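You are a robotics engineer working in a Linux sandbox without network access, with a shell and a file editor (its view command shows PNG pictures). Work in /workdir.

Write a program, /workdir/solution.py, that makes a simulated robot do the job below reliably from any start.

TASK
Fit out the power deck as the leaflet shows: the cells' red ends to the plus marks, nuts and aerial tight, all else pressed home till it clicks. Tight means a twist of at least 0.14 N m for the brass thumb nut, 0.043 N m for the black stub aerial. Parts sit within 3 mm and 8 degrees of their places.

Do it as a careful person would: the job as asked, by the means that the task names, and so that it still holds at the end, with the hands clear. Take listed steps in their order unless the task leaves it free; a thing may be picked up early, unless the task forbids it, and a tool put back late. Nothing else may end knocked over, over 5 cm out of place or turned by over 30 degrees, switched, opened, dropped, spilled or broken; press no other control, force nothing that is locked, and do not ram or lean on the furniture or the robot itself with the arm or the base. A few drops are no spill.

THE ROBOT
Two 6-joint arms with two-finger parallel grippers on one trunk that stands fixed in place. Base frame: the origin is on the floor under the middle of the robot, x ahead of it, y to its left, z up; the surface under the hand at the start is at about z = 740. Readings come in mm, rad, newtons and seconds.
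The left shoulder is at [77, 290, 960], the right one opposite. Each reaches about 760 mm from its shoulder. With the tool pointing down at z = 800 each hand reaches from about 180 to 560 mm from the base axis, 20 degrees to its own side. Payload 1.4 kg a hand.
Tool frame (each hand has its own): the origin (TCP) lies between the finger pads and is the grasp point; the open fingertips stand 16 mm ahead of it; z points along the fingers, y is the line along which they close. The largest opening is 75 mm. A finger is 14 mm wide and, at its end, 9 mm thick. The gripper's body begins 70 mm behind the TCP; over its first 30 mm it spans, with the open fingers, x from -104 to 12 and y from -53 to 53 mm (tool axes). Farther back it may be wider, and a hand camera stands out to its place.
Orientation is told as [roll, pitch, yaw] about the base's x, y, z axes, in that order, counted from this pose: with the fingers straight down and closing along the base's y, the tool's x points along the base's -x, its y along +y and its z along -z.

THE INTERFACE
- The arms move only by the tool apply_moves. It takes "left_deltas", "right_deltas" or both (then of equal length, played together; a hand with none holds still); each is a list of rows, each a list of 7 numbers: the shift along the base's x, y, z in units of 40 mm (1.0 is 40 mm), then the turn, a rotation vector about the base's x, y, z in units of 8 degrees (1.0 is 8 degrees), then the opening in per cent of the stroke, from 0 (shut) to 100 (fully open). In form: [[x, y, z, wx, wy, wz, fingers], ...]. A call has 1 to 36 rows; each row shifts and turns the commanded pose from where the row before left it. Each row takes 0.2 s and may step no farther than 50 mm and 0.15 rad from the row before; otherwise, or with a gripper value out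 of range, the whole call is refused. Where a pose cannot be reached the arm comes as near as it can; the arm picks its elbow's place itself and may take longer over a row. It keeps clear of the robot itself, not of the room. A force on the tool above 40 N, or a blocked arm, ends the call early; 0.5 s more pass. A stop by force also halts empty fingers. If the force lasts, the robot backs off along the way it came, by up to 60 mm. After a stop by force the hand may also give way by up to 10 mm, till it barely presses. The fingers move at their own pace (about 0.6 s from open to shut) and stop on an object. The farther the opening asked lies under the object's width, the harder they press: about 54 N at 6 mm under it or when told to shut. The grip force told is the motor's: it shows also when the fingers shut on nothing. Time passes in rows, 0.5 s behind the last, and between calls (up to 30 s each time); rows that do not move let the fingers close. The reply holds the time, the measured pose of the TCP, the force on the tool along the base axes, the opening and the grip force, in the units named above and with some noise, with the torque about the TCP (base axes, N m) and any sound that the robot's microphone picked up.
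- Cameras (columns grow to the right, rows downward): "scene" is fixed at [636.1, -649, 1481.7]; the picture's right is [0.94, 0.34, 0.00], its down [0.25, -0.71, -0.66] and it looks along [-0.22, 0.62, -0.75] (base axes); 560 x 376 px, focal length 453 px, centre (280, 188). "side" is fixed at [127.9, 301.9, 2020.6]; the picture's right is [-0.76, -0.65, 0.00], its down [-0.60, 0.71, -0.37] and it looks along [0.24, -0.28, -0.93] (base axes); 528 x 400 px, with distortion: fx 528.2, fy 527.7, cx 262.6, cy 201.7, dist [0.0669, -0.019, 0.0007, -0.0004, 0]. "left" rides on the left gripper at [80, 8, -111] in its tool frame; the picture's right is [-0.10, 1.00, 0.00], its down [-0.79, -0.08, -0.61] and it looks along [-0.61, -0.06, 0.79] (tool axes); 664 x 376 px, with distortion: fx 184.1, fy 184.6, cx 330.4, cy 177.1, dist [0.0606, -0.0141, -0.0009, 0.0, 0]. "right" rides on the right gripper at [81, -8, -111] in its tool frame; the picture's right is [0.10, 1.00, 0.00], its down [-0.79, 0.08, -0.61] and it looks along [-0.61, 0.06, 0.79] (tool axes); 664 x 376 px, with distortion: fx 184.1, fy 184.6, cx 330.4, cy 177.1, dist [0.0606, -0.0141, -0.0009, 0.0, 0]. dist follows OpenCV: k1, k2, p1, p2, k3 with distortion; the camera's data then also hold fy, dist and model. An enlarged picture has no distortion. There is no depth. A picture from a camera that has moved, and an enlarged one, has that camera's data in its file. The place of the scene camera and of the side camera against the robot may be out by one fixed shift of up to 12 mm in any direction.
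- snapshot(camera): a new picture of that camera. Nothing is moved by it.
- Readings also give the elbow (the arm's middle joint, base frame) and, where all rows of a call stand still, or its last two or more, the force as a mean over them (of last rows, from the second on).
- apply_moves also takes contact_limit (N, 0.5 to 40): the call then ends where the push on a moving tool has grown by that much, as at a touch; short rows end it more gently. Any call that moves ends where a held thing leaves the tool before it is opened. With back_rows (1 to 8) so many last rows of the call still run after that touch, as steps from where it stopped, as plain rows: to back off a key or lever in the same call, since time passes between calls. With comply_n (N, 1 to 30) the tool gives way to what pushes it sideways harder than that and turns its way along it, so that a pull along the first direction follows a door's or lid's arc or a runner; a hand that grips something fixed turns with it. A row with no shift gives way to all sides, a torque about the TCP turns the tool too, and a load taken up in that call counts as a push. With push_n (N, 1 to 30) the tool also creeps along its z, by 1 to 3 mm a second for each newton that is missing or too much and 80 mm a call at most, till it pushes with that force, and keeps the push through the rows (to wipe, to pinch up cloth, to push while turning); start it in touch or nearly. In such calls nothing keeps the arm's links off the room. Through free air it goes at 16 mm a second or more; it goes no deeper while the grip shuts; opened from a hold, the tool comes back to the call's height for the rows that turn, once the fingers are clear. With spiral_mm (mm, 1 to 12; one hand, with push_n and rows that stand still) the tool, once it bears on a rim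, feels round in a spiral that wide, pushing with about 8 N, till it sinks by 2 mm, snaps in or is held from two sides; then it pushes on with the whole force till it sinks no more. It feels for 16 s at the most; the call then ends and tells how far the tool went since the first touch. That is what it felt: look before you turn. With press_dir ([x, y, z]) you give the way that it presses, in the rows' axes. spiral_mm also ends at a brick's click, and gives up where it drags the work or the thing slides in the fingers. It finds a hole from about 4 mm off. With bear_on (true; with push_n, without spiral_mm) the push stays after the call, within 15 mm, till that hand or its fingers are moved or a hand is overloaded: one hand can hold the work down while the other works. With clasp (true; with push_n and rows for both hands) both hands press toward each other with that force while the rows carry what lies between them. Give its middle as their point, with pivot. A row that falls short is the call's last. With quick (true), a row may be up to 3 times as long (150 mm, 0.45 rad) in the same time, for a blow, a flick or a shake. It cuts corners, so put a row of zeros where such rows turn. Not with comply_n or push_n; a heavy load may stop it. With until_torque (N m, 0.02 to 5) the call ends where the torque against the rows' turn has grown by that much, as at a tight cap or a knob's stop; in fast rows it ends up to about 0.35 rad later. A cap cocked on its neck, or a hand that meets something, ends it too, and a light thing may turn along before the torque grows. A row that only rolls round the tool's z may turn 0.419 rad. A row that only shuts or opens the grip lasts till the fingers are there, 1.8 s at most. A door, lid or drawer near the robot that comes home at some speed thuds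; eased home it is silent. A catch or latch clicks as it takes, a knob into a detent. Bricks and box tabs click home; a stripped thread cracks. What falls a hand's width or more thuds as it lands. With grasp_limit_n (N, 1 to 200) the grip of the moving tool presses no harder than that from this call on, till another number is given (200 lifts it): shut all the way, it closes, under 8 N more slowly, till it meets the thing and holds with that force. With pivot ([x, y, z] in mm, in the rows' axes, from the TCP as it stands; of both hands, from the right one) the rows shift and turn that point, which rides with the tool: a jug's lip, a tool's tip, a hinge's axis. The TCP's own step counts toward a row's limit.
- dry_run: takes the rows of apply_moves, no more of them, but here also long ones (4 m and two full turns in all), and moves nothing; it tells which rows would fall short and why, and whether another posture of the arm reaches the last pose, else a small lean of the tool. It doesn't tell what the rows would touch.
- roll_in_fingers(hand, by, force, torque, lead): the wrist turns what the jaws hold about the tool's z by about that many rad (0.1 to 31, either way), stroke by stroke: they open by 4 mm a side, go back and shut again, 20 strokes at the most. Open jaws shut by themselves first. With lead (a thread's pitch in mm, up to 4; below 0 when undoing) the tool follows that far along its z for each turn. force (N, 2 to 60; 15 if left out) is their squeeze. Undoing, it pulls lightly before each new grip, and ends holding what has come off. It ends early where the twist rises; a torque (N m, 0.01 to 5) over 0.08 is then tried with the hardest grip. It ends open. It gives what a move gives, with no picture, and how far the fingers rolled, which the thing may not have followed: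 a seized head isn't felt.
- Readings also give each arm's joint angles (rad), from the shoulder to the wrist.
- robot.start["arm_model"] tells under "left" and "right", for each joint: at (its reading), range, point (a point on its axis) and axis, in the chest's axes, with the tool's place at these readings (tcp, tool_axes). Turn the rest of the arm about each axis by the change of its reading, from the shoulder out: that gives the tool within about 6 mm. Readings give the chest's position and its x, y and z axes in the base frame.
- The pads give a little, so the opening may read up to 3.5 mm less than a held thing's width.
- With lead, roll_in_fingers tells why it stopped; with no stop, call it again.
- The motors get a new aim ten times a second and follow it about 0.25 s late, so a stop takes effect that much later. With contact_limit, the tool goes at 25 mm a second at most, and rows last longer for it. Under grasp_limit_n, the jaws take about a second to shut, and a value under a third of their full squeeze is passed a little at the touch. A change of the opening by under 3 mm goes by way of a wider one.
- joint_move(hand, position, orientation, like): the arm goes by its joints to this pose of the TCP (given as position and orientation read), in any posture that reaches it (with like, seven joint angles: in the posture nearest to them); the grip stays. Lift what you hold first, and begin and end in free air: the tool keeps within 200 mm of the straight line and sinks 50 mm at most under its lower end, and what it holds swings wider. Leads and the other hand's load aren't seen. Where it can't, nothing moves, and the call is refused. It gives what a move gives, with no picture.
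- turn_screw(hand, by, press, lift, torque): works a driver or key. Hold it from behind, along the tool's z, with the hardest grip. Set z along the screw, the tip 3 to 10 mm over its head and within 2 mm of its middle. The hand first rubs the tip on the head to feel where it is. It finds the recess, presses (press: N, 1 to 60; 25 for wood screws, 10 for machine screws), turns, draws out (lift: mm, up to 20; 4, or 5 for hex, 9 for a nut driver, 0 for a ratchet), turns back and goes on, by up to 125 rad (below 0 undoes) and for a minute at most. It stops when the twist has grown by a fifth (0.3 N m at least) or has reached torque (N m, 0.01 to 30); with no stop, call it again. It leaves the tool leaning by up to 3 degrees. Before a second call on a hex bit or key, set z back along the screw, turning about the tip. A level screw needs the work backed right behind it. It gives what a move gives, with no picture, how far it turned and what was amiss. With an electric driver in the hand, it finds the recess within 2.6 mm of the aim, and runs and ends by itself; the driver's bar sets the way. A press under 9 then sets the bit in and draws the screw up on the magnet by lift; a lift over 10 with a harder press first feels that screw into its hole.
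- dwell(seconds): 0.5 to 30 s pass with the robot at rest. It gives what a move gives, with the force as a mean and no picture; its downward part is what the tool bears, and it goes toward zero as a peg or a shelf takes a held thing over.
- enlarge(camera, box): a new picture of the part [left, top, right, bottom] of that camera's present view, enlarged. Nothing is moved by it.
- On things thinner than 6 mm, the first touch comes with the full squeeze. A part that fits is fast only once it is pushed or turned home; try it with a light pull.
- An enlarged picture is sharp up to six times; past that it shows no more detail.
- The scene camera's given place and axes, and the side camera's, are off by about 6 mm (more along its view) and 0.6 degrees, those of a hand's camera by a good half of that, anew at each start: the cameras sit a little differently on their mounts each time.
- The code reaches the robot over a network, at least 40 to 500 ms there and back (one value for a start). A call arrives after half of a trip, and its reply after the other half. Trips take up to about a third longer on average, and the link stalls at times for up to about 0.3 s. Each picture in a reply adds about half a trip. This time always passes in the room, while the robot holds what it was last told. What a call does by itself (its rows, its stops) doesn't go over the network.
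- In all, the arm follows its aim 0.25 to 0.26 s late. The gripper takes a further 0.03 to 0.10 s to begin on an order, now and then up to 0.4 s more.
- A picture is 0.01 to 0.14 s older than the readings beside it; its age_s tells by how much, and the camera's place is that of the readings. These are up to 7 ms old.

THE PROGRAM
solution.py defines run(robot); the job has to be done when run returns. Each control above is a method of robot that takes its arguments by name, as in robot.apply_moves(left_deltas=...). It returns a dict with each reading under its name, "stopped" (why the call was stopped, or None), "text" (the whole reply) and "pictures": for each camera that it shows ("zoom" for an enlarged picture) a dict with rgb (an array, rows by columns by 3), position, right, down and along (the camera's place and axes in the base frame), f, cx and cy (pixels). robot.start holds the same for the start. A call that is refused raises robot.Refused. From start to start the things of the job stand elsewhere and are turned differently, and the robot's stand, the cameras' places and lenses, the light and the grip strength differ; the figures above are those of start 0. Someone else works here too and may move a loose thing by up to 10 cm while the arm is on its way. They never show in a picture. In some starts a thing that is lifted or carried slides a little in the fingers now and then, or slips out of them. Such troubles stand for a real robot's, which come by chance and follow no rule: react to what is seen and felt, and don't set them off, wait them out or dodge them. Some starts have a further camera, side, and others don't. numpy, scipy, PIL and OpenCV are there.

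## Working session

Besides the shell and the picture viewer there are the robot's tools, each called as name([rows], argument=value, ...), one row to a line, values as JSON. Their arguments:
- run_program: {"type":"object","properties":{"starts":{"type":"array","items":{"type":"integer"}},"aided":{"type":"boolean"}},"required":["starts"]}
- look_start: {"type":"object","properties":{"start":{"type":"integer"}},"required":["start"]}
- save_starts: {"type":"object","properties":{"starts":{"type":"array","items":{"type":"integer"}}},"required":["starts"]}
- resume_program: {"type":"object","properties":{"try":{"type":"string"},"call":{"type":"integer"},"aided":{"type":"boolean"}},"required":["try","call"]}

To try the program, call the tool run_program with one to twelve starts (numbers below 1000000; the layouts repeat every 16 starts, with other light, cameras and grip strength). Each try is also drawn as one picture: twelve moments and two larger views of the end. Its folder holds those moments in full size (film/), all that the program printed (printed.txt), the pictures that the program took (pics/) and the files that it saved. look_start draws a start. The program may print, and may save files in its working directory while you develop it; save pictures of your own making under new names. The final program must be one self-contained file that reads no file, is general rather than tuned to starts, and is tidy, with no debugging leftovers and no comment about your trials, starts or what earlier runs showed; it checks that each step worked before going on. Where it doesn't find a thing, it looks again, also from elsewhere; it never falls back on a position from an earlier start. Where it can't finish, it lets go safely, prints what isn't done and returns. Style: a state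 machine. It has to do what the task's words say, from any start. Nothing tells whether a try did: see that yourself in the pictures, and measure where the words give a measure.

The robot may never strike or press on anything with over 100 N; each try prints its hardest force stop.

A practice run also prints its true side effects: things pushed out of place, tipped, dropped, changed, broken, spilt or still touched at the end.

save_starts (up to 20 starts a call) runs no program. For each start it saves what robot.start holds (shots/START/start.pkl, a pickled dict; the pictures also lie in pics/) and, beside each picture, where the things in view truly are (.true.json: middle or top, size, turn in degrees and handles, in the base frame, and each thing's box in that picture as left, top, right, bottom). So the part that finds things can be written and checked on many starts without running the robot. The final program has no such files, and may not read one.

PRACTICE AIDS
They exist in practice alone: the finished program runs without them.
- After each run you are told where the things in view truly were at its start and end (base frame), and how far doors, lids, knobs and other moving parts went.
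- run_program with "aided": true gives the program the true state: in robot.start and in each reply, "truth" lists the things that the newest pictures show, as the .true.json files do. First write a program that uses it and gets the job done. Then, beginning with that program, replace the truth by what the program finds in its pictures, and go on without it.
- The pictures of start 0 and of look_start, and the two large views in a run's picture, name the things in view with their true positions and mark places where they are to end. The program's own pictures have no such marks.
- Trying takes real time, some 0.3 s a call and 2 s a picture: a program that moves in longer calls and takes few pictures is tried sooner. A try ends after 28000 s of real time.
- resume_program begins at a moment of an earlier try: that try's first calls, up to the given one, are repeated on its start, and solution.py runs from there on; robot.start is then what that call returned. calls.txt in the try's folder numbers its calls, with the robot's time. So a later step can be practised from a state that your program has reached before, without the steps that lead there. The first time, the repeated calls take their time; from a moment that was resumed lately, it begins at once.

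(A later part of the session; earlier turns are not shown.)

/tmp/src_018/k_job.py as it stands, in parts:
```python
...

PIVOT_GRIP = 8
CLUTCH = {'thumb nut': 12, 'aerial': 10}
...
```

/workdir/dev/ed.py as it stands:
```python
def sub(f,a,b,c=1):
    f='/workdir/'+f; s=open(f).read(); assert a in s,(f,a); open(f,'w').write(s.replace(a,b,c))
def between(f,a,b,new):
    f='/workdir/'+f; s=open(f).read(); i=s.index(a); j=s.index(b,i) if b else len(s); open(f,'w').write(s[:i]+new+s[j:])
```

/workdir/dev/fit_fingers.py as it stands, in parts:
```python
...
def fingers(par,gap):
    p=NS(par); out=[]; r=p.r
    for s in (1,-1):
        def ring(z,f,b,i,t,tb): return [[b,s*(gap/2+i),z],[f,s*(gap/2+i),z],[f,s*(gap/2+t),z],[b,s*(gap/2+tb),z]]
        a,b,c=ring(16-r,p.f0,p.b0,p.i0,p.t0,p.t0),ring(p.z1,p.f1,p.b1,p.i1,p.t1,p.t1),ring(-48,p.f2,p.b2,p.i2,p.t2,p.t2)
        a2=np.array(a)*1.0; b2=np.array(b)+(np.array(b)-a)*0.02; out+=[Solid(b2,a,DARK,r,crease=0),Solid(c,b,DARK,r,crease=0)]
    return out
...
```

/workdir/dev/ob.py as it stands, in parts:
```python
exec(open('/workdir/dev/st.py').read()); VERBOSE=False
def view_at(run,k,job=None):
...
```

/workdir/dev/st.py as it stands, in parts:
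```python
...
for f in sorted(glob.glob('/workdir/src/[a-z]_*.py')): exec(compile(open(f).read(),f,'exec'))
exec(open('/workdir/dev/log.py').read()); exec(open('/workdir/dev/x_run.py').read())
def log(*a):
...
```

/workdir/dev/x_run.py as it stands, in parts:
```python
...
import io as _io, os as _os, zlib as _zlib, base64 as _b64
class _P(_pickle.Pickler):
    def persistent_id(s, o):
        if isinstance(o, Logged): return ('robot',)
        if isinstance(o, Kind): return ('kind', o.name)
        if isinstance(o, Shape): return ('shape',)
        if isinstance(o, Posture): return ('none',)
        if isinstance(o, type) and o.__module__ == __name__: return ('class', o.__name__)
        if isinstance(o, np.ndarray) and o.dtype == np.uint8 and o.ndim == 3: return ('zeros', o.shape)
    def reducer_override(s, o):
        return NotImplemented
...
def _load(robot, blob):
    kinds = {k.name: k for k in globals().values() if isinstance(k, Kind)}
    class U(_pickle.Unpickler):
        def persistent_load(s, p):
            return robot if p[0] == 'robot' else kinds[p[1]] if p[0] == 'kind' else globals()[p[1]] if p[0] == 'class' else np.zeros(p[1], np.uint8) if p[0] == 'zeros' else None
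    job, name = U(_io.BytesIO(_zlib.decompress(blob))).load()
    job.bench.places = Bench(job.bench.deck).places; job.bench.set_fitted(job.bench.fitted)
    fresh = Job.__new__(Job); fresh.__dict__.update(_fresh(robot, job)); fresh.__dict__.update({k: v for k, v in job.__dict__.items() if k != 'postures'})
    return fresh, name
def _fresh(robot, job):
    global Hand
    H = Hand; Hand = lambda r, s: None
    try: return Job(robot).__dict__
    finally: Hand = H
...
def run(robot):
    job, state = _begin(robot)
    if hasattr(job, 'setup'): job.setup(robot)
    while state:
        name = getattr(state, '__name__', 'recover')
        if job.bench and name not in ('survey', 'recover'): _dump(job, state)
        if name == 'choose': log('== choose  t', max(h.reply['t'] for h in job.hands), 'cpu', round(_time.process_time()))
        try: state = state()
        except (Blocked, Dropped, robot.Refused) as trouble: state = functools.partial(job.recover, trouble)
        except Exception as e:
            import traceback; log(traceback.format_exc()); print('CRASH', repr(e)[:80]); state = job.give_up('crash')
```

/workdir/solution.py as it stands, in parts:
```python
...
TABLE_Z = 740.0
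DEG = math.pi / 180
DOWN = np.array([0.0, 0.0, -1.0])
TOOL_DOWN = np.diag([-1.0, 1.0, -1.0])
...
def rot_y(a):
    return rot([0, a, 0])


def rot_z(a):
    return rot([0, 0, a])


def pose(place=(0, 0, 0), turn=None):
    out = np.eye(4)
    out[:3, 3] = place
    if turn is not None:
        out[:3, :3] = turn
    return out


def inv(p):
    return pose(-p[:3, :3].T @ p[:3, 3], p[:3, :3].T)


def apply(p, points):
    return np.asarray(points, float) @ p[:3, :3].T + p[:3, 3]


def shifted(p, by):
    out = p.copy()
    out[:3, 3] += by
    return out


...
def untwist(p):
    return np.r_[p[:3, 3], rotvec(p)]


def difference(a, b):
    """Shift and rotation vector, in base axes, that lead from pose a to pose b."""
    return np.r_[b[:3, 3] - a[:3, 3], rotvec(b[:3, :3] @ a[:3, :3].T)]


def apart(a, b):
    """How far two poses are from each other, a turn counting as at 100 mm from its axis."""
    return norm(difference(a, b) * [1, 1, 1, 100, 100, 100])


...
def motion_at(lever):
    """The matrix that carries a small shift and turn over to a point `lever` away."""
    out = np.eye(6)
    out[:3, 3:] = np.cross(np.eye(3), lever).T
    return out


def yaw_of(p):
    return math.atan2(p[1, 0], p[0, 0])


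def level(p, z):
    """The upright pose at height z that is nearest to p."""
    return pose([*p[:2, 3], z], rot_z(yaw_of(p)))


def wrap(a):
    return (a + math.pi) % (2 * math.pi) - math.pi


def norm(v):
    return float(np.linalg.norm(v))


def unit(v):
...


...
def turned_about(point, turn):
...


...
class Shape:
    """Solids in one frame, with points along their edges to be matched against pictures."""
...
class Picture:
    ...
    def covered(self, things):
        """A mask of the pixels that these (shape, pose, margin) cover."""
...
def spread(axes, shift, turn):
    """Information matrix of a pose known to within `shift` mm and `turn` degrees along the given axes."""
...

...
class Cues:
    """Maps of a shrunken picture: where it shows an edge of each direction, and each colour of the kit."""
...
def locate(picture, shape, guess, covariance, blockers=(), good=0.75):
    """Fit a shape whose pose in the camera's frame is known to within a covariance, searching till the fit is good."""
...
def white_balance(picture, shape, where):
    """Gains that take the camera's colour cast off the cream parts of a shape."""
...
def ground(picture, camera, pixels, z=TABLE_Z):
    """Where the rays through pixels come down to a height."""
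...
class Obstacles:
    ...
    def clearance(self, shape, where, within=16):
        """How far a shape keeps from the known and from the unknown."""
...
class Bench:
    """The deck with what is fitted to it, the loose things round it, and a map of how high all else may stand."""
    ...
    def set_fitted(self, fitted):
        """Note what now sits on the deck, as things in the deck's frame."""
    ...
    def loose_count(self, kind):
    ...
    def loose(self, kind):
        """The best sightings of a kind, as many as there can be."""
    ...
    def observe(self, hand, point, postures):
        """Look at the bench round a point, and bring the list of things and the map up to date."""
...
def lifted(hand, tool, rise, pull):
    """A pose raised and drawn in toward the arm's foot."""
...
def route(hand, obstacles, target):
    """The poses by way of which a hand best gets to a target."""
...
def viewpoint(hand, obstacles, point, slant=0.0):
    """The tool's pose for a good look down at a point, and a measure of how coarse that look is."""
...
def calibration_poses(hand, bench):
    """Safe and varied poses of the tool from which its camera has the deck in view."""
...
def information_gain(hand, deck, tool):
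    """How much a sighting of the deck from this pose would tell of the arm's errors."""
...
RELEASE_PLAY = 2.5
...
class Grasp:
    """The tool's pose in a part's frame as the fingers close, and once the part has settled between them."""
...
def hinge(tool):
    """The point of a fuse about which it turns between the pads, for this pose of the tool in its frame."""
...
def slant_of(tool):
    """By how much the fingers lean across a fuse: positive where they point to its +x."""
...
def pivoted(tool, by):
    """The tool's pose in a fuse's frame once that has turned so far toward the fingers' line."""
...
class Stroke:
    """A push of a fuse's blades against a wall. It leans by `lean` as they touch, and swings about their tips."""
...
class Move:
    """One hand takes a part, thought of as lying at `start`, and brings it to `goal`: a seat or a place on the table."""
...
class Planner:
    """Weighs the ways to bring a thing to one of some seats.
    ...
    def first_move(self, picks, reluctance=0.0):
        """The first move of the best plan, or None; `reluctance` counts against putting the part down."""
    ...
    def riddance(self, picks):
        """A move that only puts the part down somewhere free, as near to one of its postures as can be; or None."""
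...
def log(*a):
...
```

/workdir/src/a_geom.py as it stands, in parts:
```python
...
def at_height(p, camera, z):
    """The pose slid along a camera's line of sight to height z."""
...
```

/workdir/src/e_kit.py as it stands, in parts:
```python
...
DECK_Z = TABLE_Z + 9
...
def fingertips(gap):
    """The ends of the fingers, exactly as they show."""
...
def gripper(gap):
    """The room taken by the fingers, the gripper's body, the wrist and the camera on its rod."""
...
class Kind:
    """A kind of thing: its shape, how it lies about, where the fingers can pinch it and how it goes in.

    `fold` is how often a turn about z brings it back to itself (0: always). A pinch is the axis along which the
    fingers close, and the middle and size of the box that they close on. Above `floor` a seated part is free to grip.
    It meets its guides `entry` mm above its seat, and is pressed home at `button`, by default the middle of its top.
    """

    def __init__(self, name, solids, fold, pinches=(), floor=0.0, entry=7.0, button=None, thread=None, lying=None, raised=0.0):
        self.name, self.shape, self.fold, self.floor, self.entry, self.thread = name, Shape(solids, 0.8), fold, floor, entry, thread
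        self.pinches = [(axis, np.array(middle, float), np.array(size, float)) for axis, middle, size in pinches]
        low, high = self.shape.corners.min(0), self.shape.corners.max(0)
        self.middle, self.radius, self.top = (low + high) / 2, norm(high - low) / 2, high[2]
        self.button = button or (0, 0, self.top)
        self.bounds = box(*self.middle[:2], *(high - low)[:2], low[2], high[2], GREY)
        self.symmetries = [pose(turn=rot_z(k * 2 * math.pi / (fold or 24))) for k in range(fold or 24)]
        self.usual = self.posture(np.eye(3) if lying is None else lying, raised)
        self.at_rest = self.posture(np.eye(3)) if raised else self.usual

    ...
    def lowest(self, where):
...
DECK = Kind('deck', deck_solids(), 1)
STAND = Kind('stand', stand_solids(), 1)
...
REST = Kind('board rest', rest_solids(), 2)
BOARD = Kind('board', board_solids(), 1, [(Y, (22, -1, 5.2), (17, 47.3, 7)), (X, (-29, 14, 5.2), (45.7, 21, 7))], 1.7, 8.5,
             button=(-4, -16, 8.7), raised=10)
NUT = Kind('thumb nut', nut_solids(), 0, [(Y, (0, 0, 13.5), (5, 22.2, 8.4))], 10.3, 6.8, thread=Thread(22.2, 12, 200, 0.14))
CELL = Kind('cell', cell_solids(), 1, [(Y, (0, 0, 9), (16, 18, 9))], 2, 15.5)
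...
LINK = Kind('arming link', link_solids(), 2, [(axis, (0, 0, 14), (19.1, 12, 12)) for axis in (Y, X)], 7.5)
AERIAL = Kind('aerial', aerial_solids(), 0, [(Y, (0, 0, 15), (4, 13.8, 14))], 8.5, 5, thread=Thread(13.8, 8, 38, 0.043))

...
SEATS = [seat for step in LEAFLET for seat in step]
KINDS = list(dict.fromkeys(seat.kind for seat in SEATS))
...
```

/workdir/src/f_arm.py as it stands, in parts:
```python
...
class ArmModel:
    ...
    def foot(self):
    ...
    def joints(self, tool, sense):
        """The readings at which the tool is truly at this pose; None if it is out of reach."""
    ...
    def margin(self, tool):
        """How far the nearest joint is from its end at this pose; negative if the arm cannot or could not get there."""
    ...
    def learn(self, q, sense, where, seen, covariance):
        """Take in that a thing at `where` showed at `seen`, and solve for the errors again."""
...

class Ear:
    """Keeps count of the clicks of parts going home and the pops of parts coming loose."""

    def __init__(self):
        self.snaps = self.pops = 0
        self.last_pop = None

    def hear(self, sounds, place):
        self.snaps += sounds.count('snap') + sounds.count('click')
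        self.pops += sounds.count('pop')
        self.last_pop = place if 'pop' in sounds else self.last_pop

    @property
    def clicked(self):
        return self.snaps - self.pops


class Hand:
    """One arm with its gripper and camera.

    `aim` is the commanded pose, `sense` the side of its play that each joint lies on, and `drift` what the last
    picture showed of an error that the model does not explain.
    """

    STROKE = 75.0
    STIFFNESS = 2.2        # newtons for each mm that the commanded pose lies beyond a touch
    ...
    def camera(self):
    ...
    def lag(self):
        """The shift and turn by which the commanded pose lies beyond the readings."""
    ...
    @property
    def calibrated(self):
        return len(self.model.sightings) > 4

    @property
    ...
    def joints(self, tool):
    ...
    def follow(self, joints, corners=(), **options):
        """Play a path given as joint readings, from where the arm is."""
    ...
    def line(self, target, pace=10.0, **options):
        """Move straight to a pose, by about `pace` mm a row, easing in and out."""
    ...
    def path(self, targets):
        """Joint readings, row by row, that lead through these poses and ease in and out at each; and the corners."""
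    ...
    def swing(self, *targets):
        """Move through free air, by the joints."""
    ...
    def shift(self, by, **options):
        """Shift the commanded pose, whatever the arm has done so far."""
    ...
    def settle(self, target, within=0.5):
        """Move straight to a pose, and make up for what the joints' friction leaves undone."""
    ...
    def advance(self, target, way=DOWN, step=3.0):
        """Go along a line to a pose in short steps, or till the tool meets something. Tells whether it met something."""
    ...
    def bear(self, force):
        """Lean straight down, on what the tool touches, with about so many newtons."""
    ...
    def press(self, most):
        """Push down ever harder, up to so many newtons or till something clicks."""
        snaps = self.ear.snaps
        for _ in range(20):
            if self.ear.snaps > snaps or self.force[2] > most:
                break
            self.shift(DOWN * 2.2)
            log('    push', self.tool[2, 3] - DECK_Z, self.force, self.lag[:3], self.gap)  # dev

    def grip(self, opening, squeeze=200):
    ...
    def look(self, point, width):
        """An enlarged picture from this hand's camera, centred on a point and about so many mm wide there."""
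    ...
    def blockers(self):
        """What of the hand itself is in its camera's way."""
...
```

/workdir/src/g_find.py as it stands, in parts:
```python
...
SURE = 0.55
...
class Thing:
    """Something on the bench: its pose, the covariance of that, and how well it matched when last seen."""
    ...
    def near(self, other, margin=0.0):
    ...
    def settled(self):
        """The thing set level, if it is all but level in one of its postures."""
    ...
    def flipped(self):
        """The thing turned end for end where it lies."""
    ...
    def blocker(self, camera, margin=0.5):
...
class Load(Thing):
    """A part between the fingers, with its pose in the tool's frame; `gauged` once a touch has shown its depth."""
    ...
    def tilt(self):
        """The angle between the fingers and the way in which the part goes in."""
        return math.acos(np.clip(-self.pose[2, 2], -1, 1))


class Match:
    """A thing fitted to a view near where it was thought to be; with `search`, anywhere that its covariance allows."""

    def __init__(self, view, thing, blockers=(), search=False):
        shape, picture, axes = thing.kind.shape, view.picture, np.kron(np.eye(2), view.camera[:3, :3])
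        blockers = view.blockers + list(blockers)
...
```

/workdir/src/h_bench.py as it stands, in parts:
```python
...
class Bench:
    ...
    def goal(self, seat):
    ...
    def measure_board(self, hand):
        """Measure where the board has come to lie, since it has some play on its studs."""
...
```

```bash
cd /workdir; cat > /tmp/e3.py <<'E'
import sys; sys.path.insert(0,'/workdir/dev')
from ed import *
f='src/e_kit.py'
sub(f,'''    It meets its guides `entry` mm above its seat, and is pressed home at `button`, by default the middle of its top.
    """

    def __init__(self, name, solids, fold, pinches=(), floor=0.0, entry=7.0, button=None, thread=None, lying=None, raised=0.0):
        self.name, self.shape, self.fold, self.floor, self.entry, self.thread = name, Shape(solids, 0.8), fold, floor, entry, thread
''','''    It meets its guides `entry` mm above its seat and is surely in them below `caught`. It is pressed home at `button`.
    """

    def __init__(self, name, solids, fold, pinches=(), floor=0.0, entry=7.0, caught=None, button=None, thread=None,
                 lying=None, raised=0.0):
        self.name, self.shape, self.fold, self.thread = name, Shape(solids, 0.8), fold, thread
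        self.floor, self.entry, self.caught = floor, entry, caught or entry - 2.7
''')
sub(f,"1.7, 8.5,\n             button=(-4, -16, 8.7), raised=10)","1.7, 8.5, 2.5,\n             button=(-4, -16, 8.7), raised=10)")
sub(f,"10.3, 6.8, thread=","10.3, 6.8, 5.5, thread=")
sub(f,"8.5, 5, thread=","8.5, 5, 3.8, thread=")
f='src/f_arm.py'
between(f,"class Ear:","class Hand:",'''class Ear:
    """Keeps count of the clicks of parts going home and the pops of parts coming loose, and notes where the last pop was."""

    def __init__(self):
        self.clicks = self.pops = self.last_click = 0
        self.popped_at = None

    def hear(self, sounds, place):
        for sound in sounds.split(', '):
            if sound in ('snap', 'click'):
                self.last_click = self.clicks = self.clicks + 1
            elif sound == 'pop':
                self.last_click, self.pops, self.popped_at = 0, self.pops + 1, place


''')
sub(f,'''        snaps = self.ear.snaps
        for _ in range(20):
            if self.ear.snaps > snaps or''','''        clicks = self.ear.clicks
        for _ in range(20):
            if self.ear.clicks > clicks or''')
sub(f,'''    def calibrated(self):
        return len(self.model.sightings) > 4
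''','''    def deck_sightings(self):
        return sum(q is not None for q, *_ in self.model.sightings)
''')
f='src/k_job.py'
between(f,"PIVOT_GRIP = 8",None,'''TIME_LIMIT = 6000
MOST_TRIES, MOST_TROUBLES = 14, 60
PIVOT_GRIP, STROKE_GRIP = 2.5, 30


class Progress:
    """How far the work on one part has come, and what has been tried."""

    def __init__(self, seats, clicks):
        self.kind, self.seats, self.clicks_before = seats[0].kind, seats, clicks
        self.mishaps, self.misses, self.probe = [], [], np.zeros(2)
        self.tries = self.stagings = self.searches = self.pushes = 0
        self.slant = self.rise = 0.0
        self.placed = self.tight = False


def next_probe(misses, sight):
    """The likeliest place for a part's guides, given where they were not. Pictures are least sure along their sight."""
    grid = np.moveaxis(np.mgrid[-12:13, -12:13] / 4, 0, -1)
    along, across = grid @ unit(sight[:2]), grid @ unit([-sight[1], sight[0]])
    belief = np.exp(-np.hypot(along, across / 0.65))
    for miss in misses:
        belief *= 1 - 0.9 * np.exp(-((grid - miss) ** 2).sum(2) ** 2)
    return grid[np.unravel_index(ndimage.gaussian_filter(belief, 2.0).argmax(), belief.shape)]


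class Job:

    def __init__(self, robot):
        self.ear = Ear()
        self.hands = [Hand(robot, side, self.ear) for side in ('left', 'right')]
        self.postures = [(kind, kind.usual) for kind in (*KINDS, STAND)]
        self.bench = self.part = self.thing = self.move = self.focus = self.sought = self.failure = None
        self.troubles, self.suspects = 0, []

    # ----- what several states need -----

    @property
    def able_hands(self):
        return [hand for hand in self.hands if hand.deck_sightings > 2]

    @property
    def empty_seats(self):
        return [seat for seat in SEATS if not self.bench or seat not in self.bench.fitted]

    @property
    def clicked(self):
        """Whether the present part has clicked, with no pop since."""
        return self.ear.last_click > self.part.clicks_before

    def planner(self, thing, least_room=0.3):
        return Planner(self.bench, self.able_hands, thing, self.part.seats, self.part.mishaps, least_room)

    def travel(self, hand, target):
        """Bring a hand to a pose by a safe way, once the other is out of the way."""
        for other in self.hands:
            if other is not hand and norm(other.tool[:3, 3] - other.home[:3, 3]) > 40:
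                other.swing(*route(other, self.bench.obstacles(), other.home))
        try:
            hand.swing(*route(hand, self.bench.obstacles(), target))
        except Trouble:
            hand.model.barred += [] if hand.held else [target]
            raise

    def look_at(self, point, slant=0.0):
        """Observe the bench round a point with the hand that sees it best, if there is a place to look from."""
        obstacles = self.bench.obstacles()
        options = [(*viewpoint(hand, obstacles, point, slant), hand) for hand in self.able_hands]
        _, tool, hand = min(options, key=lambda option: option[0] + 60 * (norm(option[2].tool - option[2].home) < 40))
        if tool is not None:
            hand.opening = 12
            self.travel(hand, tool)
            self.bench.observe(hand, point, [(kind, posture) for kind, posture in self.postures if self.bench.loose_count(kind)])

    def widen_search(self, kind):
        """From now on look for parts of this kind however they may lie."""
        self.postures += [(kind, posture) for posture in kind.postures if (kind, posture) not in self.postures]

    def spot_deck(self, hand):
        """Search what a hand's camera shows for the deck; its pose, or None."""
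        picture, rough = hand.look(apply(hand.tool, [-45, 0, 220]), 950), []
        cues = Cues(picture, 3, 10, picture.covered(hand.blockers()))
        for pixel in np.mgrid[30:picture.size[0]:60, 30:picture.size[1]:60].reshape(2, -1).T:
            place = ground(picture, hand.camera, pixel)
            if place[0] > 200 and min(norm((place - other.kinematics.foot)[:2]) for other in self.hands) < 540:
                rough.append(DECK.usual.match(cues, hand.camera, pixel))
        for score, where in sorted(rough, key=lambda match: -match[0])[:2]:
            if score:
                picture = hand.look(where[:3, 3], 500)
                guesses = [inv(hand.camera) @ where @ pose(turn=rot_z(flip)) for flip in (0, math.pi)]
                fits = [locate(picture, DECK.shape, guess, np.linalg.inv(spread(guess, 15, [3, 3, 5])), hand.blockers())
                        for guess in guesses]
                worse, fit = sorted(fits, key=lambda fit: fit.score)
                log('deck', hand.side, worse.score, fit.score, fit.count)  # dev
                if fit.score > max(0.62, worse.score + 0.08) and fit.count > 300:
                    deck = level(hand.camera @ fit.pose, DECK_Z)
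                    hand.model.learn(hand.q, hand.sense, deck, fit.pose, fit.doubt(0.25, 0.08))
                    return deck
        return None

    def measure_held(self, doubt, toward=(0, 0, 0), guesses=()):
        """Measure the held part between the fingers, and the hand against the deck; start from the best of some guesses."""
        hand, load = self.move.hand, self.move.hand.held
        view = self.bench.view(hand, apply(hand.tool, load.middle) + toward, 75 + 1.2 * load.kind.radius, deck_hides=False)
        tool = hand.tool

        def match_at(where, doubt, search):
            lever = motion_at((tool @ where)[:3, 3] - apply(tool, [0, 0, 10]))
            covariance = np.linalg.inv(spread(tool, [doubt, 0.4, doubt], [1, (3 if load.kind.fold else 1.2) * doubt, 1]))
            return Match(view, Thing(load.kind, tool @ where, lever @ covariance @ lever.T), search=search)

        if guesses: log('guesses', [(round(slant_of(inv(g)) / DEG), round(float(match_at(g, 1, False).agreement), 2)) for g in guesses])  # dev
        load.pose = max(guesses, key=lambda guess: match_at(guess, 1, False).agreement, default=load.pose)
        for doubt in (doubt, 6):
            match = match_at(load.pose, doubt, True)
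            log('held', match.agreement, match.fit.score, difference(load.pose, inv(tool) @ match.thing.pose) / [1, 1, 1, DEG, DEG, DEG], hand.gap, load.gauged)  # dev
            if match.agreement > 0.4:
                load.update(inv(tool) @ match.thing.pose, hand.model.mount)
                break

    def has_slid(self):
        slid = untwist(self.move.hand.held.pose @ self.move.grasp.held)
        return norm(slid[:3]) > 4 or norm(slid[3:]) > 6 * DEG

    def offset(self):
        """How far the held part is from its goal."""
        return difference(self.move.goal, self.move.hand.tool @ self.move.hand.held.pose)

    def tool_for(self, shift):
        """The tool's pose that holds the part at its goal, shifted by so much."""
        return shifted(self.move.goal, shift) @ inv(self.move.hand.held.pose)

    def gauge_at(self, height):
        """Take in that the held part touches something at this height above its goal."""
        hand = self.move.hand
        log('  gauge', self.offset()[:3] @ self.bench.deck[:3, :3], height, hand.force)  # dev
        hand.held.pose = inv(hand.tool) @ at_height(hand.tool @ hand.held.pose, hand.camera, self.move.goal[2, 3] + height)
        hand.held.gauged = True

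    def let_go(self, thing, extra=0.0):
        """Take the load off, open the fingers till they are free, and lift them clear of a thing."""
        hand = self.move.hand
        hand.line(hand.tool)
        width, hand.held = hand.held.width if hand.held else hand.gap, None
        hand.grip(width + 2 * RELEASE_PLAY + extra)
        for _ in range(3):
            if hand.squeeze > 1.5 and hand.gap > hand.opening - 1:
                log('  wedged', hand.gap, hand.opening, hand.squeeze)  # dev
                hand.grip(hand.gap + 4)
        top = apply(thing.pose, thing.kind.shape.corners)[:, 2].max()
        hand.shift([0, 0, max(15, top + 10 - apply(hand.tool, [0, 0, 16])[2])], pace=8)

    # ----- states that get to know the bench -----

    def find_deck(self):
        for azimuth in (None, 0.6, 0.0, -0.6, 1.0):
            for hand in sorted(self.hands, key=lambda hand: abs(hand.tool[1, 3])):
                if azimuth is not None:
                    facing = pose(hand.kinematics.foot, rot_z(-azimuth * np.sign(hand.kinematics.foot[1])))
                    hand.swing(facing @ pose([290, 0, 990], TOOL_DOWN))
                deck = self.spot_deck(hand)
                if deck is not None:
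                    self.bench = Bench(deck)
                    return self.calibrate
                if azimuth is not None:
                    hand.swing(hand.home)
        return self.give_up('the deck was not found')

    def calibrate(self):
        """Let each arm learn its errors from pictures of its own fingers and of the deck."""
        bench = self.bench
        for hand in (hand for hand in self.hands if hand.deck_sightings < 8):
            for opening in (46, 26):
                hand.grip(opening)
                hand.sight(hand.look(apply(hand.tool, [0, 0, 10]), 80), fingertips(hand.gap), np.eye(4), on_tool=True)
            poses = calibration_poses(hand, bench)
            for _ in range(14):
                poses = [tool for tool in poses if hand.model.margin(tool) > 0.1]
                if not poses or hand.deck_sightings >= 8:
                    break
                gains = [information_gain(hand, bench.deck, tool) - 0.002 * norm((tool - hand.tool)[:3, 3]) for tool in poses]
                self.travel(hand, poses.pop(int(np.argmax(gains))))
                picture = hand.look(bench.deck[:3, 3], 340)
                if hand.sight(picture, bench.assembly, bench.deck, hand.blockers()):
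                    hand.balance = hand.balance * white_balance(picture, DECK.shape, inv(hand.camera) @ bench.deck) ** 0.6
            log('errors', hand.side, len(poses), hand.balance, hand.model.errors / np.where(hand.model.SPREAD > 1, 1, DEG))  # dev
        if not self.able_hands:
            return self.give_up('the cameras could not be set by the deck')
        self.focus, self.sought = bench.deck[:3, 3], {kind: bench.loose_count(kind) for kind in KINDS}
        return self.survey

    def survey(self):
        """Look over the bench, outward from the focus, till what is sought is found."""
        bench = self.bench
        missing = [kind for kind in self.sought if sum(t.quality > SURE for t in bench.loose(kind)) < self.sought[kind]]
        if not missing or self.failure:
            return self.choose
        for thing in (t for kind in missing for t in bench.loose(kind) if t.quality <= SURE and not t.examined):
            thing.examined = True
            self.look_at(thing.middle)
            return self.survey
        distance = np.linalg.norm(bench.places - bench.deck[:3, 3], axis=2)
        reach = np.min([np.linalg.norm((bench.places - hand.kinematics.foot)[..., :2], axis=2) for hand in self.hands], 0)
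        wanted = ndimage.binary_opening(~bench.seen & (distance < 500) & (reach < 680) & (bench.places[..., 0] > 180), np.ones((3, 3)))
        if not wanted.any():
            return self.choose
        worth = wanted * np.exp(-np.linalg.norm(bench.places - self.focus, axis=2) / 120)
        worth = ndimage.gaussian_filter(worth, (16, 8), mode='constant')
        best = np.unravel_index(worth.argmax(), worth.shape)
        self.look_at(bench.places[best], self.part.slant if self.part else 0.0)
        if (bench.seen & wanted).sum() < 100:
            bench.seen[max(best[0] - 25, 0):best[0] + 26, max(best[1] - 15, 0):best[1] + 16] = True
        return self.survey

    def search(self):
        """Start a new survey for a part that is not where it was thought to be, each time from another side."""
        part = self.part
        part.searches += 1
        if part.searches > 5:
            return self.give_up(f'the {part.kind.name} was not found')
        self.widen_search(part.kind)
        self.sought, part.slant = {part.kind: 1}, (0.0, 0.6, -0.6)[(part.searches - 1) % 3]
        self.bench.seen[:] = False
        return self.survey

    # ----- states that fetch a part -----

    def choose(self):
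        """Take the leaflet's next part, and have a fresh look at where it lies."""
        self.move, seats = None, self.empty_seats
        if not seats or self.failure:
            return self.finish
        if max(hand.time for hand in self.hands) > TIME_LIMIT:
            return self.give_up('the time is up')
        part = self.part = self.part or Progress([seat for seat in seats if seat.kind is seats[0].kind], self.ear.clicks)
        things = self.bench.loose(part.kind)
        if not things:
            return self.search
        self.focus = things[0].middle
        self.look_at(self.focus, part.slant)
        things = [thing for thing in self.bench.loose(part.kind) if thing.quality > (SURE if part.searches < 2 else 0.4)]
        if not things:
            return self.search
        self.thing = min(things, key=lambda thing: norm(thing.middle - self.focus))
        self.thing.pose = self.thing.settled().pose
        return self.plan

    def plan(self):
        part = self.part
        part.tries += 1
        if part.tries > MOST_TRIES:
            return self.give_up(f'the {part.kind.name} would not go in')
        for least_room in (0.3, -1.5):
            planner = self.planner(self.thing, least_room)
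            self.move = planner.first_move(planner.picks(), 2.0 * part.stagings)
            if self.move:
                m = self.move; log('plan', part.kind.name, m.hand.side, 'tilt', m.grasp.tilt / DEG, 'cost', m.cost, 'seat', m.seat and m.seat.pose[:3, 3], 'spare', m.grasp.spare, 'width', m.grasp.width, untwist(inv(m.grasp.tool))[:3], least_room)  # dev
                return self.approach
        log('no plan', part.kind.name, untwist(self.thing.pose))  # dev
        part.tries += 2
        part.slant = 0.6 if part.slant <= 0 else -0.6
        return self.choose

    def approach(self):
        """Bring the open fingers near the part and measure it from there."""
        bench, move, hand, thing = self.bench, self.move, self.move.hand, self.thing
        hand.opening = move.grasp.opening
        self.travel(hand, move.start @ move.grasp.tool @ pose([0, 0, -34]))
        view = bench.view(hand, thing.middle, 70 + 2 * thing.kind.radius)
        others = [other.blocker(view.camera) for other in bench.things if other is not thing and other.near(thing, 20)]
        expected = Thing(thing.kind, move.start)
        match = Match(view, expected, others, search=True)
        log('close', match.agreement, match.fit.score, difference(move.start, match.thing.pose) / [1, 1, 1, DEG, DEG, DEG], 'lowest', thing.kind.lowest(match.thing.pose) - TABLE_Z)  # dev
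        other_way = Match(view, expected.flipped(), others, search=True) if match.agreement < 0.7 else match
        if other_way.agreement > max(0.5, match.agreement + 0.1):
            thing.pose = other_way.thing.settled().pose
            return self.plan
        if match.agreement < 0.35:
            self.part.mishaps.append((hand, move.start @ move.grasp.tool))
            bench.doubted.append(thing)
            return self.choose
        thing.pose = move.start = match.thing.settled().pose
        for seat, symmetry in itertools.product(self.part.seats, thing.kind.symmetries):
            offset = difference(bench.goal(seat) @ symmetry, thing.pose)
            if norm(offset[:2]) < 2 and offset[2] < thing.kind.entry and norm(offset[3:]) < 9 * DEG and self.part.pushes < 3:
                move.goal, move.seat, self.part.placed = bench.goal(seat) @ symmetry, seat, True
                bench.things.remove(thing)
                return self.inspect
        return self.pick

    def pick(self):
        move, hand, grasp = self.move, self.move.hand, self.move.grasp
        target = move.start @ grasp.tool
        by_touch = grasp.spare < 3 and apply(target, gripper(20).corners)[:, 2].min() < TABLE_Z + 6
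        hand.settle(target @ pose([0, 0, -14]), within=0.8)
        met = hand.advance(shifted(target, [0, 0, 2 * by_touch]), target[:3, 2], 4)
        if by_touch and not met:
            met = hand.advance(shifted(target, [0, 0, -grasp.spare - 3]))
        if met:
            hand.line(shifted(hand.tool, [0, 0, 0.5]))
        miss = apply(inv(target), hand.tool[:3, 3])
        if miss[2] > -4:
            hand.grip(0)
        log('pick', 'miss', miss, 'touch', by_touch, met, 'gap', hand.gap, hand.force)  # dev
        if not grasp.width - 4.5 < hand.gap < grasp.width + 2:
            self.part.mishaps.append((hand, target))
            hand.grip(grasp.opening)
            hand.line(target @ pose([0, 0, -34]))
            return self.choose
        hand.held = Load(self.part.kind, shifted(inv(grasp.held), -miss * [1, 0, not met]), grasp.width)
        self.bench.things.remove(self.thing)
        self.part.pushes = 0
        hand.shift([0, 0, 25])
        return self.carry

    def carry(self):
        move, hand, part = self.move, self.move.hand, self.part
        if move.stroke:
            return self.pivot
        if move.seat is None:
            self.travel(hand, self.tool_for([0, 0, 18]))
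            return self.put_down
        part.misses, part.probe, part.clicks_before = [], np.zeros(2), self.ear.clicks
        self.travel(hand, self.tool_for(self.bench.deck[:3, :3] @ move.seat.beside + [0, 0, part.kind.entry + 14]))
        return self.gauge if part.kind.thread else self.align

    def replan(self):
        """Decide anew what to do with the part in the hand, as it now lies between the fingers."""
        hand, load, part = self.move.hand, self.move.hand.held, self.part
        planner = self.planner(Thing(load.kind, hand.tool @ load.pose), -1.8)
        picks = [Move(0.0, hand, Grasp(inv(load.pose), inv(load.pose), load.width, load.width, load.tilt, 0.0, 0.0))]
        part.tries += 0.5
        move = planner.first_move(picks, 3 + 2.0 * part.stagings) if part.tries < MOST_TRIES and not self.failure else None
        move = move or planner.riddance(picks)
        if move is None:
            return self.set_down
        log('replan', 'tilt', move.grasp.tilt / DEG, 'cost', move.cost, move.seat and move.seat.pose[:3, 3], bool(move.stroke))  # dev
        self.move = move
        return self.carry

    def pivot(self):
        """Stand a fuse up between the fingers: hold it lightly and push its blades against a wall."""
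        hand, load, stroke = self.move.hand, self.move.hand.held, self.move.stroke
        out, along = stroke.wall[:3, :2].T
        self.travel(hand, shifted(stroke.tools[0], 5 * out + [0, 0, 12]))
        self.measure_held(2)
        if self.has_slid():
            return self.replan
        before = inv(load.pose)
        stroke = Stroke(stroke.wall, stroke.lean, before)
        log('pivot', 'wall', apply(inv(self.bench.deck), stroke.wall[:3, 3]), 'lean', stroke.lean / DEG, 'slant', slant_of(before) / DEG, 'by', stroke.angle / DEG, 'hinge', hinge(before), apply(load.pose, hinge(before)))  # dev
        hand.settle(shifted(stroke.tools[0], 2 * out), within=0.8)
        hand.grip(0, squeeze=PIVOT_GRIP)
        arc = np.array([tool[:3, 3] for tool in stroke.tools])
        for _ in range(18):
            here = hand.tool[:3, 3]
            short = (here - arc[-1]) @ out
            rise = np.interp(1.2 - here @ out, -arc @ out, arc[:, 2]) - here[2]
            log('   stroke', 'short', short, 'rise', rise, 'F', hand.force @ stroke.wall[:3, :3], 'lag', hand.lag[:3] @ stroke.wall[:3, :3], hand.gap, hand.squeeze)  # dev
            if short < 0.4 or hand.lag[:3] @ out < -12:
                break
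            hand.shift(-out * min(2, short + 0.5) + 0.4 * along * ((arc[0] - here) @ along) + [0, 0, 0.8 * rise])
        hand.line(shifted(hand.tool, 5 * out + [0, 0, 2]))
        hand.grip(0)
        self.measure_held(1.5, guesses=[inv(pivoted(before, by)) for by in np.arange(0, stroke.angle + 0.3, 0.14)])
        log('   now slant', slant_of(inv(load.pose)) / DEG, 'tip', load.pose[:3, 3], 'tilt', math.acos((hand.tool @ load.pose)[2, 2]) / DEG)  # dev
        return self.replan

    def put_down(self):
        """Put the part on the table, to take it up again in a better grip."""
        hand = self.move.hand
        self.measure_held(2)
        hand.line(self.tool_for([0, 0, 6]))
        return self.set_down

    def set_down(self):
        """Lower the part till it touches something, and let it go."""
        hand = self.move.hand
        thing = Thing(hand.held.kind, hand.tool @ hand.held.pose)
        hand.advance(shifted(hand.tool, [0, 0, TABLE_Z - 5 - thing.kind.lowest(thing.pose)]))
        thing.pose = hand.tool @ hand.held.pose
        log('down', thing.kind.lowest(thing.pose) - TABLE_Z)  # dev
        self.let_go(thing, 2)
        self.bench.things.append(thing)
        self.widen_search(thing.kind)
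        self.part.stagings += 1
        return self.choose

    # ----- states that fit a part -----

    def gauge(self):
        """Touch down beside the stud, to learn how far the part stands out of the fingers."""
        hand, part = self.move.hand, self.part
        beside = self.bench.deck[:3, :3] @ self.move.seat.beside
        self.measure_held(2, 8 * DOWN)
        if self.has_slid():
            return self.replan
        hand.settle(self.tool_for(beside + [0, 0, part.kind.entry + 3]), within=1.0)
        hand.advance(self.tool_for(beside + 7 * DOWN), step=2.5)
        hand.bear(4.5)
        self.measure_held(1, 5 * DOWN)
        if hand.force[2] > 2.5 and abs(self.offset()[2]) < 5.5:
            self.gauge_at(0)
        hand.line(self.tool_for(beside + [0, 0, part.kind.entry + 5]))
        if hand.held.gauged:
            hand.settle(self.tool_for([0, 0, part.kind.entry + 5]), within=1.0)
        return self.align

    def align(self):
        """Bring the part squarely over its seat, by what the camera shows of both."""
        hand, kind = self.move.hand, self.part.kind
        above = [*self.part.probe, kind.entry + 5]
        for doubt in (2, 1, 1):
            self.measure_held(doubt, 8 * DOWN)
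            if self.has_slid() or (kind.thread and not hand.held.gauged):
                return self.replan
            miss = self.offset() - [*above, 0, 0, 0]
            log('align', miss / [1, 1, 1, DEG, DEG, DEG], self.part.probe)  # dev
            if norm(miss[:2]) < 1.0 and abs(miss[2]) < 3 and norm(miss[3:]) < min(2 * DEG, 0.6 / kind.radius):
                break
            hand.settle(self.tool_for(above), within=0.8)
        return self.insert

    def insert(self):
        """Lower the part into its guides."""
        hand, kind = self.move.hand, self.part.kind
        if kind.thread:
            hand.grip(0, squeeze=kind.thread.starting_grip)
        hand.advance(self.tool_for([*self.part.probe, -2]), step=2.5)
        if kind.thread:
            hand.bear(4.5)
        elif self.offset()[2] > kind.caught and not self.clicked:
            hand.press(8)
        log('  at', self.offset()[:3] @ self.bench.deck[:3, :3], self.offset()[3:] @ self.bench.deck[:3, :3] / DEG, 'F', hand.force, 'lag', hand.lag[:3])  # dev
        if self.offset()[2] > kind.caught and not self.clicked:
            return self.feel
        self.part.placed = True
        hand.shift(-0.7 * hand.lag[:3] * [1, 1, 0])
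        return self.start_thread if kind.thread else self.press

    def feel(self):
        """The part has landed on the rim of its guides: note where, lift it, and choose where to try next."""
        move, hand, part, kind = self.move, self.move.hand, self.part, self.part.kind
        self.measure_held(1, 5 * DOWN)
        if abs(self.offset()[2] - kind.entry) < 2 and not hand.held.gauged:
            self.gauge_at(kind.entry)
        part.misses.append(self.offset()[:2])
        pops, touch = self.ear.pops, hand.tool
        if kind.thread:
            hand.line(shifted(touch, [0, 0, 4]))
            if self.ear.pops > pops or self.bench.raised(hand, move.goal[:3, 3]) > 1.8:
                log('  caught after all')  # dev
                part.placed = True
                hand.line(touch)
                return self.start_thread
        hand.line(shifted(touch, [0, 0, max(5, kind.entry + 5 - difference(move.goal, touch @ hand.held.pose)[2])]))
        if len(part.misses) > 7:
            part.tries += 2
            part.mishaps.append((hand, touch))
            hand.held.gauged = False
            return self.replan
        part.probe = next_probe(part.misses, move.goal[:3, 3] - hand.camera[:3, 3])
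        hand.settle(self.tool_for([*part.probe, kind.entry + 5]), within=0.8)
        return self.align

    def press(self):
        """Push the part home, still holding it."""
        hand = self.move.hand
        if self.part.kind.clicks and not self.clicked:
            hand.press(20)
        if hand.force[2] < 5:
            hand.bear(7)
        log('  pressed', self.clicked, self.offset()[2], hand.force)  # dev
        return self.release

    def release(self):
        self.let_go(Thing(self.part.kind, self.move.goal), 2 * bool(self.part.kind.thread))
        return self.inspect

    def inspect(self):
        """Look at the part on its seat, and go on by what shows."""
        bench, move, part, kind = self.bench, self.move, self.part, self.part.kind
        view = bench.view(move.hand, apply(move.goal, kind.middle), 75 + 1.2 * kind.radius, deck_hides=False)
        covariance = np.linalg.inv(spread(np.eye(4), [0.5, 0.5, 2], 2))
        match = max((Match(view, Thing(kind, shifted(move.goal, [0, 0, rise]), covariance),
                           [(bench.assembly, inv(view.camera) @ bench.deck, -0.3)], search=True)
                     for rise in (0, 4)), key=lambda match: match.agreement)
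        offset = difference(move.goal, match.thing.pose)
        log('  result', kind.name, match.agreement, offset[:3] @ bench.deck[:3, :3], offset[3:] / DEG, self.clicked or part.tight)  # dev
        there = match.agreement > 0.3 and norm(offset[:2]) < 2.5 and offset[2] < kind.entry + 3
        part.rise = offset[2] * there
        if kind.thread:
            home = part.tight and part.rise < 3
        elif kind.clicks:
            home = (self.clicked and part.rise < 2.5) or (there and part.pushes > 1 and part.rise < 2)
        else:
            home = there and part.rise < 2 and norm(offset[3:5]) < 1.5 * DEG
        if home:
            return self.seated
        if not there:
            return self.lost
        part.pushes += 1
        if kind.thread:
            return self.screw if part.pushes < 5 else self.give_up(f'the {kind.name} would not tighten')
        if part.pushes < 4:
            return self.push_home
        self.thing, part.placed = match.thing, False
        bench.things.append(self.thing)
        return self.plan

    def push_home(self):
        """Press on top of the part with the shut fingers."""
        move, kind = self.move, self.part.kind
        planner = self.planner(Thing(kind, move.goal), -1.0)
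        top = apply(move.goal, kind.button) + [0, 0, self.part.rise]
        tools = [pose(top, rot_z(yaw_of(move.goal) + yaw) @ rot_y(tilt) @ TOOL_DOWN) @ pose([0, 0, -16])
                 for yaw in np.arange(8) * math.pi / 4 for tilt in (0, -0.2, 0.2)]
        costs = [(planner.cost(hand, shifted(tool, 2 * DOWN), 0) + 30 * (1 + tool[2, 2]) + apart(tool, hand.tool) / 300, hand, tool)
                 for hand in self.able_hands for tool in tools]
        cost, hand, tool = min(costs, key=lambda option: option[0])
        if cost == math.inf:
            self.part.pushes += 1
            return self.inspect
        move.hand, hand.opening = hand, 8
        self.travel(hand, shifted(tool, [0, 0, 12]))
        hand.grip(0)
        hand.settle(shifted(tool, [0, 0, 4]), within=1.0)
        hand.advance(shifted(tool, 8 * DOWN))
        hand.press(30)
        log('  pushed', self.clicked, hand.force)  # dev
        hand.line(shifted(hand.tool, [0, 0, 14]))
        hand.grip(8 if self.suspects else 34)
        return self.inspect

    def turning(self, hand, tool):
        """Poses of the tool round the seat's axis, counterclockwise, as far to both sides as the hand has room to go."""
        obstacles, shape = self.bench.obstacles(), gripper(round(self.part.kind.thread.width + 7))
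        sides = []
        for sign in (-1, 1):
            tools = (turned_about(self.move.goal[:3, 3], rot_z(sign * 0.14 * k)) @ tool for k in range(sign > 0, 24))
            sides.append(list(itertools.takewhile(
                lambda other: hand.model.margin(other) > 0.12 and obstacles.clearance(shape, other)[0] > 0.3, tools)))
        return sides[0][::-1] + sides[1]

    def start_thread(self):
        """Turn the part back while bearing on it, so that the threads meet squarely, then give it a first stroke."""
        hand = self.move.hand
        start = shifted(hand.tool, [*-self.offset()[:2], -1.5])
        tools = self.turning(hand, start)
        here = min(range(len(tools)), key=lambda k: apart(tools[k], start), default=0)
        log('  span', len(tools), here)  # dev
        hand.follow([hand.joints(tool) for tool in tools[here:] + tools[::-1]])
        log('  first', self.offset()[:3], hand.force, hand.torque)  # dev
        return self.release

    def screw(self):
        """Run the part down its thread, stroke by stroke, till it resists."""
        move, kind = self.move, self.part.kind
        grips = [pose(move.goal[:3, 3] + [0, 0, kind.floor + 17.5], rot_z(yaw) @ TOOL_DOWN) for yaw in (0, 0.8, -0.8)]
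        tools, hand = max(((self.turning(hand, grip), hand) for hand in self.able_hands for grip in grips),
                          key=lambda option: min(len(option[0]), 22) + 3 * (option[1] is move.hand))
        if len(tools) < 4:
            return self.give_up(f'there is no room to turn the {kind.name}')
        move.hand, hand.opening = hand, kind.thread.width + 7
        first = min(range(len(tools)), key=lambda k: abs(k - len(tools) / 2))
        self.travel(hand, shifted(tools[first], [0, 0, max(14, kind.top - kind.floor + 10)]))
        self.bench.view(hand, move.goal[:3, 3], 110)
        hand.settle(tools[first], within=1.0)
        twists = []
        for stroke in range(math.ceil(55 / (0.14 * len(tools)))):
            if not self.wind_back(tools[1 if stroke else first:], STROKE_GRIP):
                break
            hand.follow([hand.joints(shifted(tool, 2 * DOWN)) for tool in tools[-2::-1]])
            twists.append(hand.twist)
            idle = min(np.median(twists), 0.08)
            log('  stroke', stroke, len(tools), 'twist %.3f' % hand.twist, 'T', hand.torque, 'F', hand.force, hand.lag[:3], hand.gap)  # dev
            if hand.torque[2] > 0.14 or hand.twist > idle + 0.1:
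                self.part.tight = self.tighten(tools, idle)
                if self.part.tight:
                    break
        return self.release

    def wind_back(self, tools, squeeze):
        """Open the fingers, turn them back and grip anew. Tells whether the part is between them."""
        hand, width = self.move.hand, self.part.kind.thread.width
        hand.grip(width + 7)
        hand.follow([hand.joints(tool) for tool in tools])
        hand.grip(0, squeeze=squeeze)
        return abs(hand.gap - width) < 4

    def tighten(self, tools, idle):
        """Grip the part hard and turn it on in small steps. Tells whether it took well over the twist asked for."""
        hand, thread, twists = self.move.hand, self.part.kind.thread, [0.0, 0.0]
        self.wind_back(tools[1:], thread.final_grip)
        for tool in tools[-2::-1]:
            hand.follow([hand.joints(shifted(tool, DOWN))])
            twists.append((hand.twist - idle + hand.torque[2] - 0.04) / 2)
            log('  tighten', 'twist %.3f' % hand.twist, twists[-1], 'T', hand.torque, 'F', hand.force)  # dev
            if min(twists[-2:]) > 1.4 * thread.tight + 0.08:
                break
        return sorted(twists)[-2] > 1.15 * thread.tight + 0.04

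    def seated(self):
        """Note the part as fitted. After a pop that no click has made good, its neighbours need another look."""
        bench, move, ear = self.bench, self.move, self.ear
        bench.set_fitted(move.seat, move.goal)
        if move.seat.kind in (BOARD, NUT):
            bench.measure_board(move.hand)
        clipped = [seat for seat in bench.fitted if seat.kind.clicks]
        if ear.clicks - ear.pops >= len(clipped):
            self.suspects = []
        elif ear.popped_at is not None:
            clipped.sort(key=lambda seat: norm((bench.goal(seat)[:3, 3] - ear.popped_at)[:2]))
            self.suspects = [seat for seat in clipped if seat is not move.seat][:3]
        self.part = ear.popped_at = None
        return self.review if self.suspects else self.choose

    def review(self):
        """Press a part that may have come loose once more."""
        seat = self.suspects.pop(0)
        self.part = Progress([seat], self.ear.clicks)
        self.part.placed, self.part.pushes = True, 2
        self.move = Move(0.0, self.move.hand, goal=self.bench.deck @ self.bench.fitted[seat], seat=seat)
        self.bench.set_fitted(seat, None)
        log('review', seat.kind.name)  # dev
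        return self.push_home

    # ----- states for when something has gone wrong, and the end -----

    def lost(self):
        """Search for a part that has left the hand or its seat, outward from the hand."""
        part = self.part
        part.placed, part.tight, part.tries = False, False, part.tries + 1
        self.widen_search(part.kind)
        self.focus, self.sought = np.r_[self.move.hand.tool[:2, 3], TABLE_Z], {part.kind: self.bench.loose_count(part.kind)}
        self.bench.seen[:], self.move = False, None
        return self.survey

    def recover(self, trouble):
        """Get clear after a stop or a slip, and take the work up again from how things now are."""
        self.troubles += 1
        log('TROUBLE', repr(trouble))  # dev
        if self.troubles > MOST_TROUBLES:
            return self.give_up(str(trouble)) if self.troubles < MOST_TROUBLES + 5 else None
        if self.failure and not self.bench:
            return None
        if self.part is None or self.move is None:
            return self.find_deck if self.bench is None else self.calibrate if self.sought is None else self.survey
        hand, load = self.move.hand, self.move.hand.held
        if self.part.placed:
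            return self.release
        self.part.mishaps.append((hand, hand.tool))
        if load and hand.gap < load.width - 5:
            hand.held = None
        elif not load and hand.opening < hand.gap - 1:
            hand.grip(hand.gap + 7)
        raised = lifted(hand, hand.tool, 25, 0)
        if hand.model.margin(raised) > 0:
            hand.line(raised)
        if hand.held:
            hand.grip(0)
            load.gauged = False
            self.measure_held(4)
            return self.replan
        return self.lost if load else self.choose

    def give_up(self, why):
        """Note why the job cannot be finished; the next state lets go of what is held."""
        self.failure = self.failure or why
        hand = self.move and self.move.hand
        return self.finish if not (hand and hand.held) else self.release if self.part.placed else self.replan

    def finish(self):
        """Take the hands clear of the work."""
        for hand in self.hands if self.bench else ():
            hand.swing(*route(hand, self.bench.obstacles(), hand.home))


def run(robot):
    job = Job(robot)
    state = job.find_deck
    while state:
        try:
            state = state()
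        except (Trouble, robot.Refused, ArithmeticError, ValueError) as trouble:
            state = functools.partial(job.recover, trouble)
    if job.empty_seats:
        print(f'Stopped: {job.failure}. Not fitted:', ', '.join(seat.kind.name for seat in job.empty_seats))
    else:
        print('The power deck is fitted out.')
''')
f='src/g_find.py'
sub(f,'''        return math.acos(np.clip(-self.pose[2, 2], -1, 1))
''','''        return math.acos(np.clip(-self.pose[2, 2], -1, 1))

    def update(self, seen, camera):
        """Take in a sighting. A gauged part keeps its depth, unless it has slid."""
        sight, change = unit(seen[:3, 3] - camera[:3, 3]), seen[:3, 3] - self.pose[:3, 3]
        self.gauged = self.gauged and norm(np.cross(sight, change)) < 1.5
        self.pose = shifted(seen, -sight * (change @ sight) * self.gauged)
''')

# dev harness
f='dev/x_run.py'
sub(f,"        if isinstance(o, Shape): return ('shape',)\n","        if isinstance(o, Shape): return ('shape',)\n        if isinstance(o, Seat): return ('seat', _SEATS.index(o))\n")
sub(f,"class _P(","_SEATS = list(SEATS)\nclass _P(")
sub(f,"return robot if p[0] == 'robot' else","return robot if p[0] == 'robot' else _SEATS[p[1]] if p[0] == 'seat' else")
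sub(f,"job.bench.set_fitted(job.bench.fitted)","job.bench.set_fitted(None, None)")
sub(f,"Hand = lambda r, s: None","Hand = lambda *a: None")
between(f,"        if name == 'choose'",None,'''        if name == 'choose': log('== choose  t', max(h.time for h in job.hands), 'cpu', round(_time.process_time()))
        try: state = state()
        except (Trouble, robot.Refused) as trouble: state = functools.partial(job.recover, trouble)
        except Exception as e:
            import traceback; log(traceback.format_exc()); print('CRASH', repr(e)[:80]); job.troubles += 10; state = functools.partial(job.recover, e)
    log('END', job.failure, [s.kind.name for s in job.empty_seats], 'ear', job.ear.clicks, job.ear.pops); print('END', job.failure, len(job.empty_seats))
''')
f='dev/wrap.py'
sub(f,"    import traceback\n","    import traceback\n    cv2.setNumThreads(1)\n    try:\n        import threadpoolctl; threadpoolctl.threadpool_limits(1)\n    except Exception: pass\n")
E
python3 /tmp/e3.py; dev/mk.sh; python3 -c "import threadpoolctl" ; python3 -m pyflakes solution.py 2>&1 | grep -v "'log'" | head; env | grep -i thread
```

```text
2608 solution.py
python3.13: No module named pyflakesTraceback (most recent call last):
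  File "<string>", line 1, in <module>
    import threadpoolctl
ModuleNotFoundError: No module named 'threadpoolctl'
```

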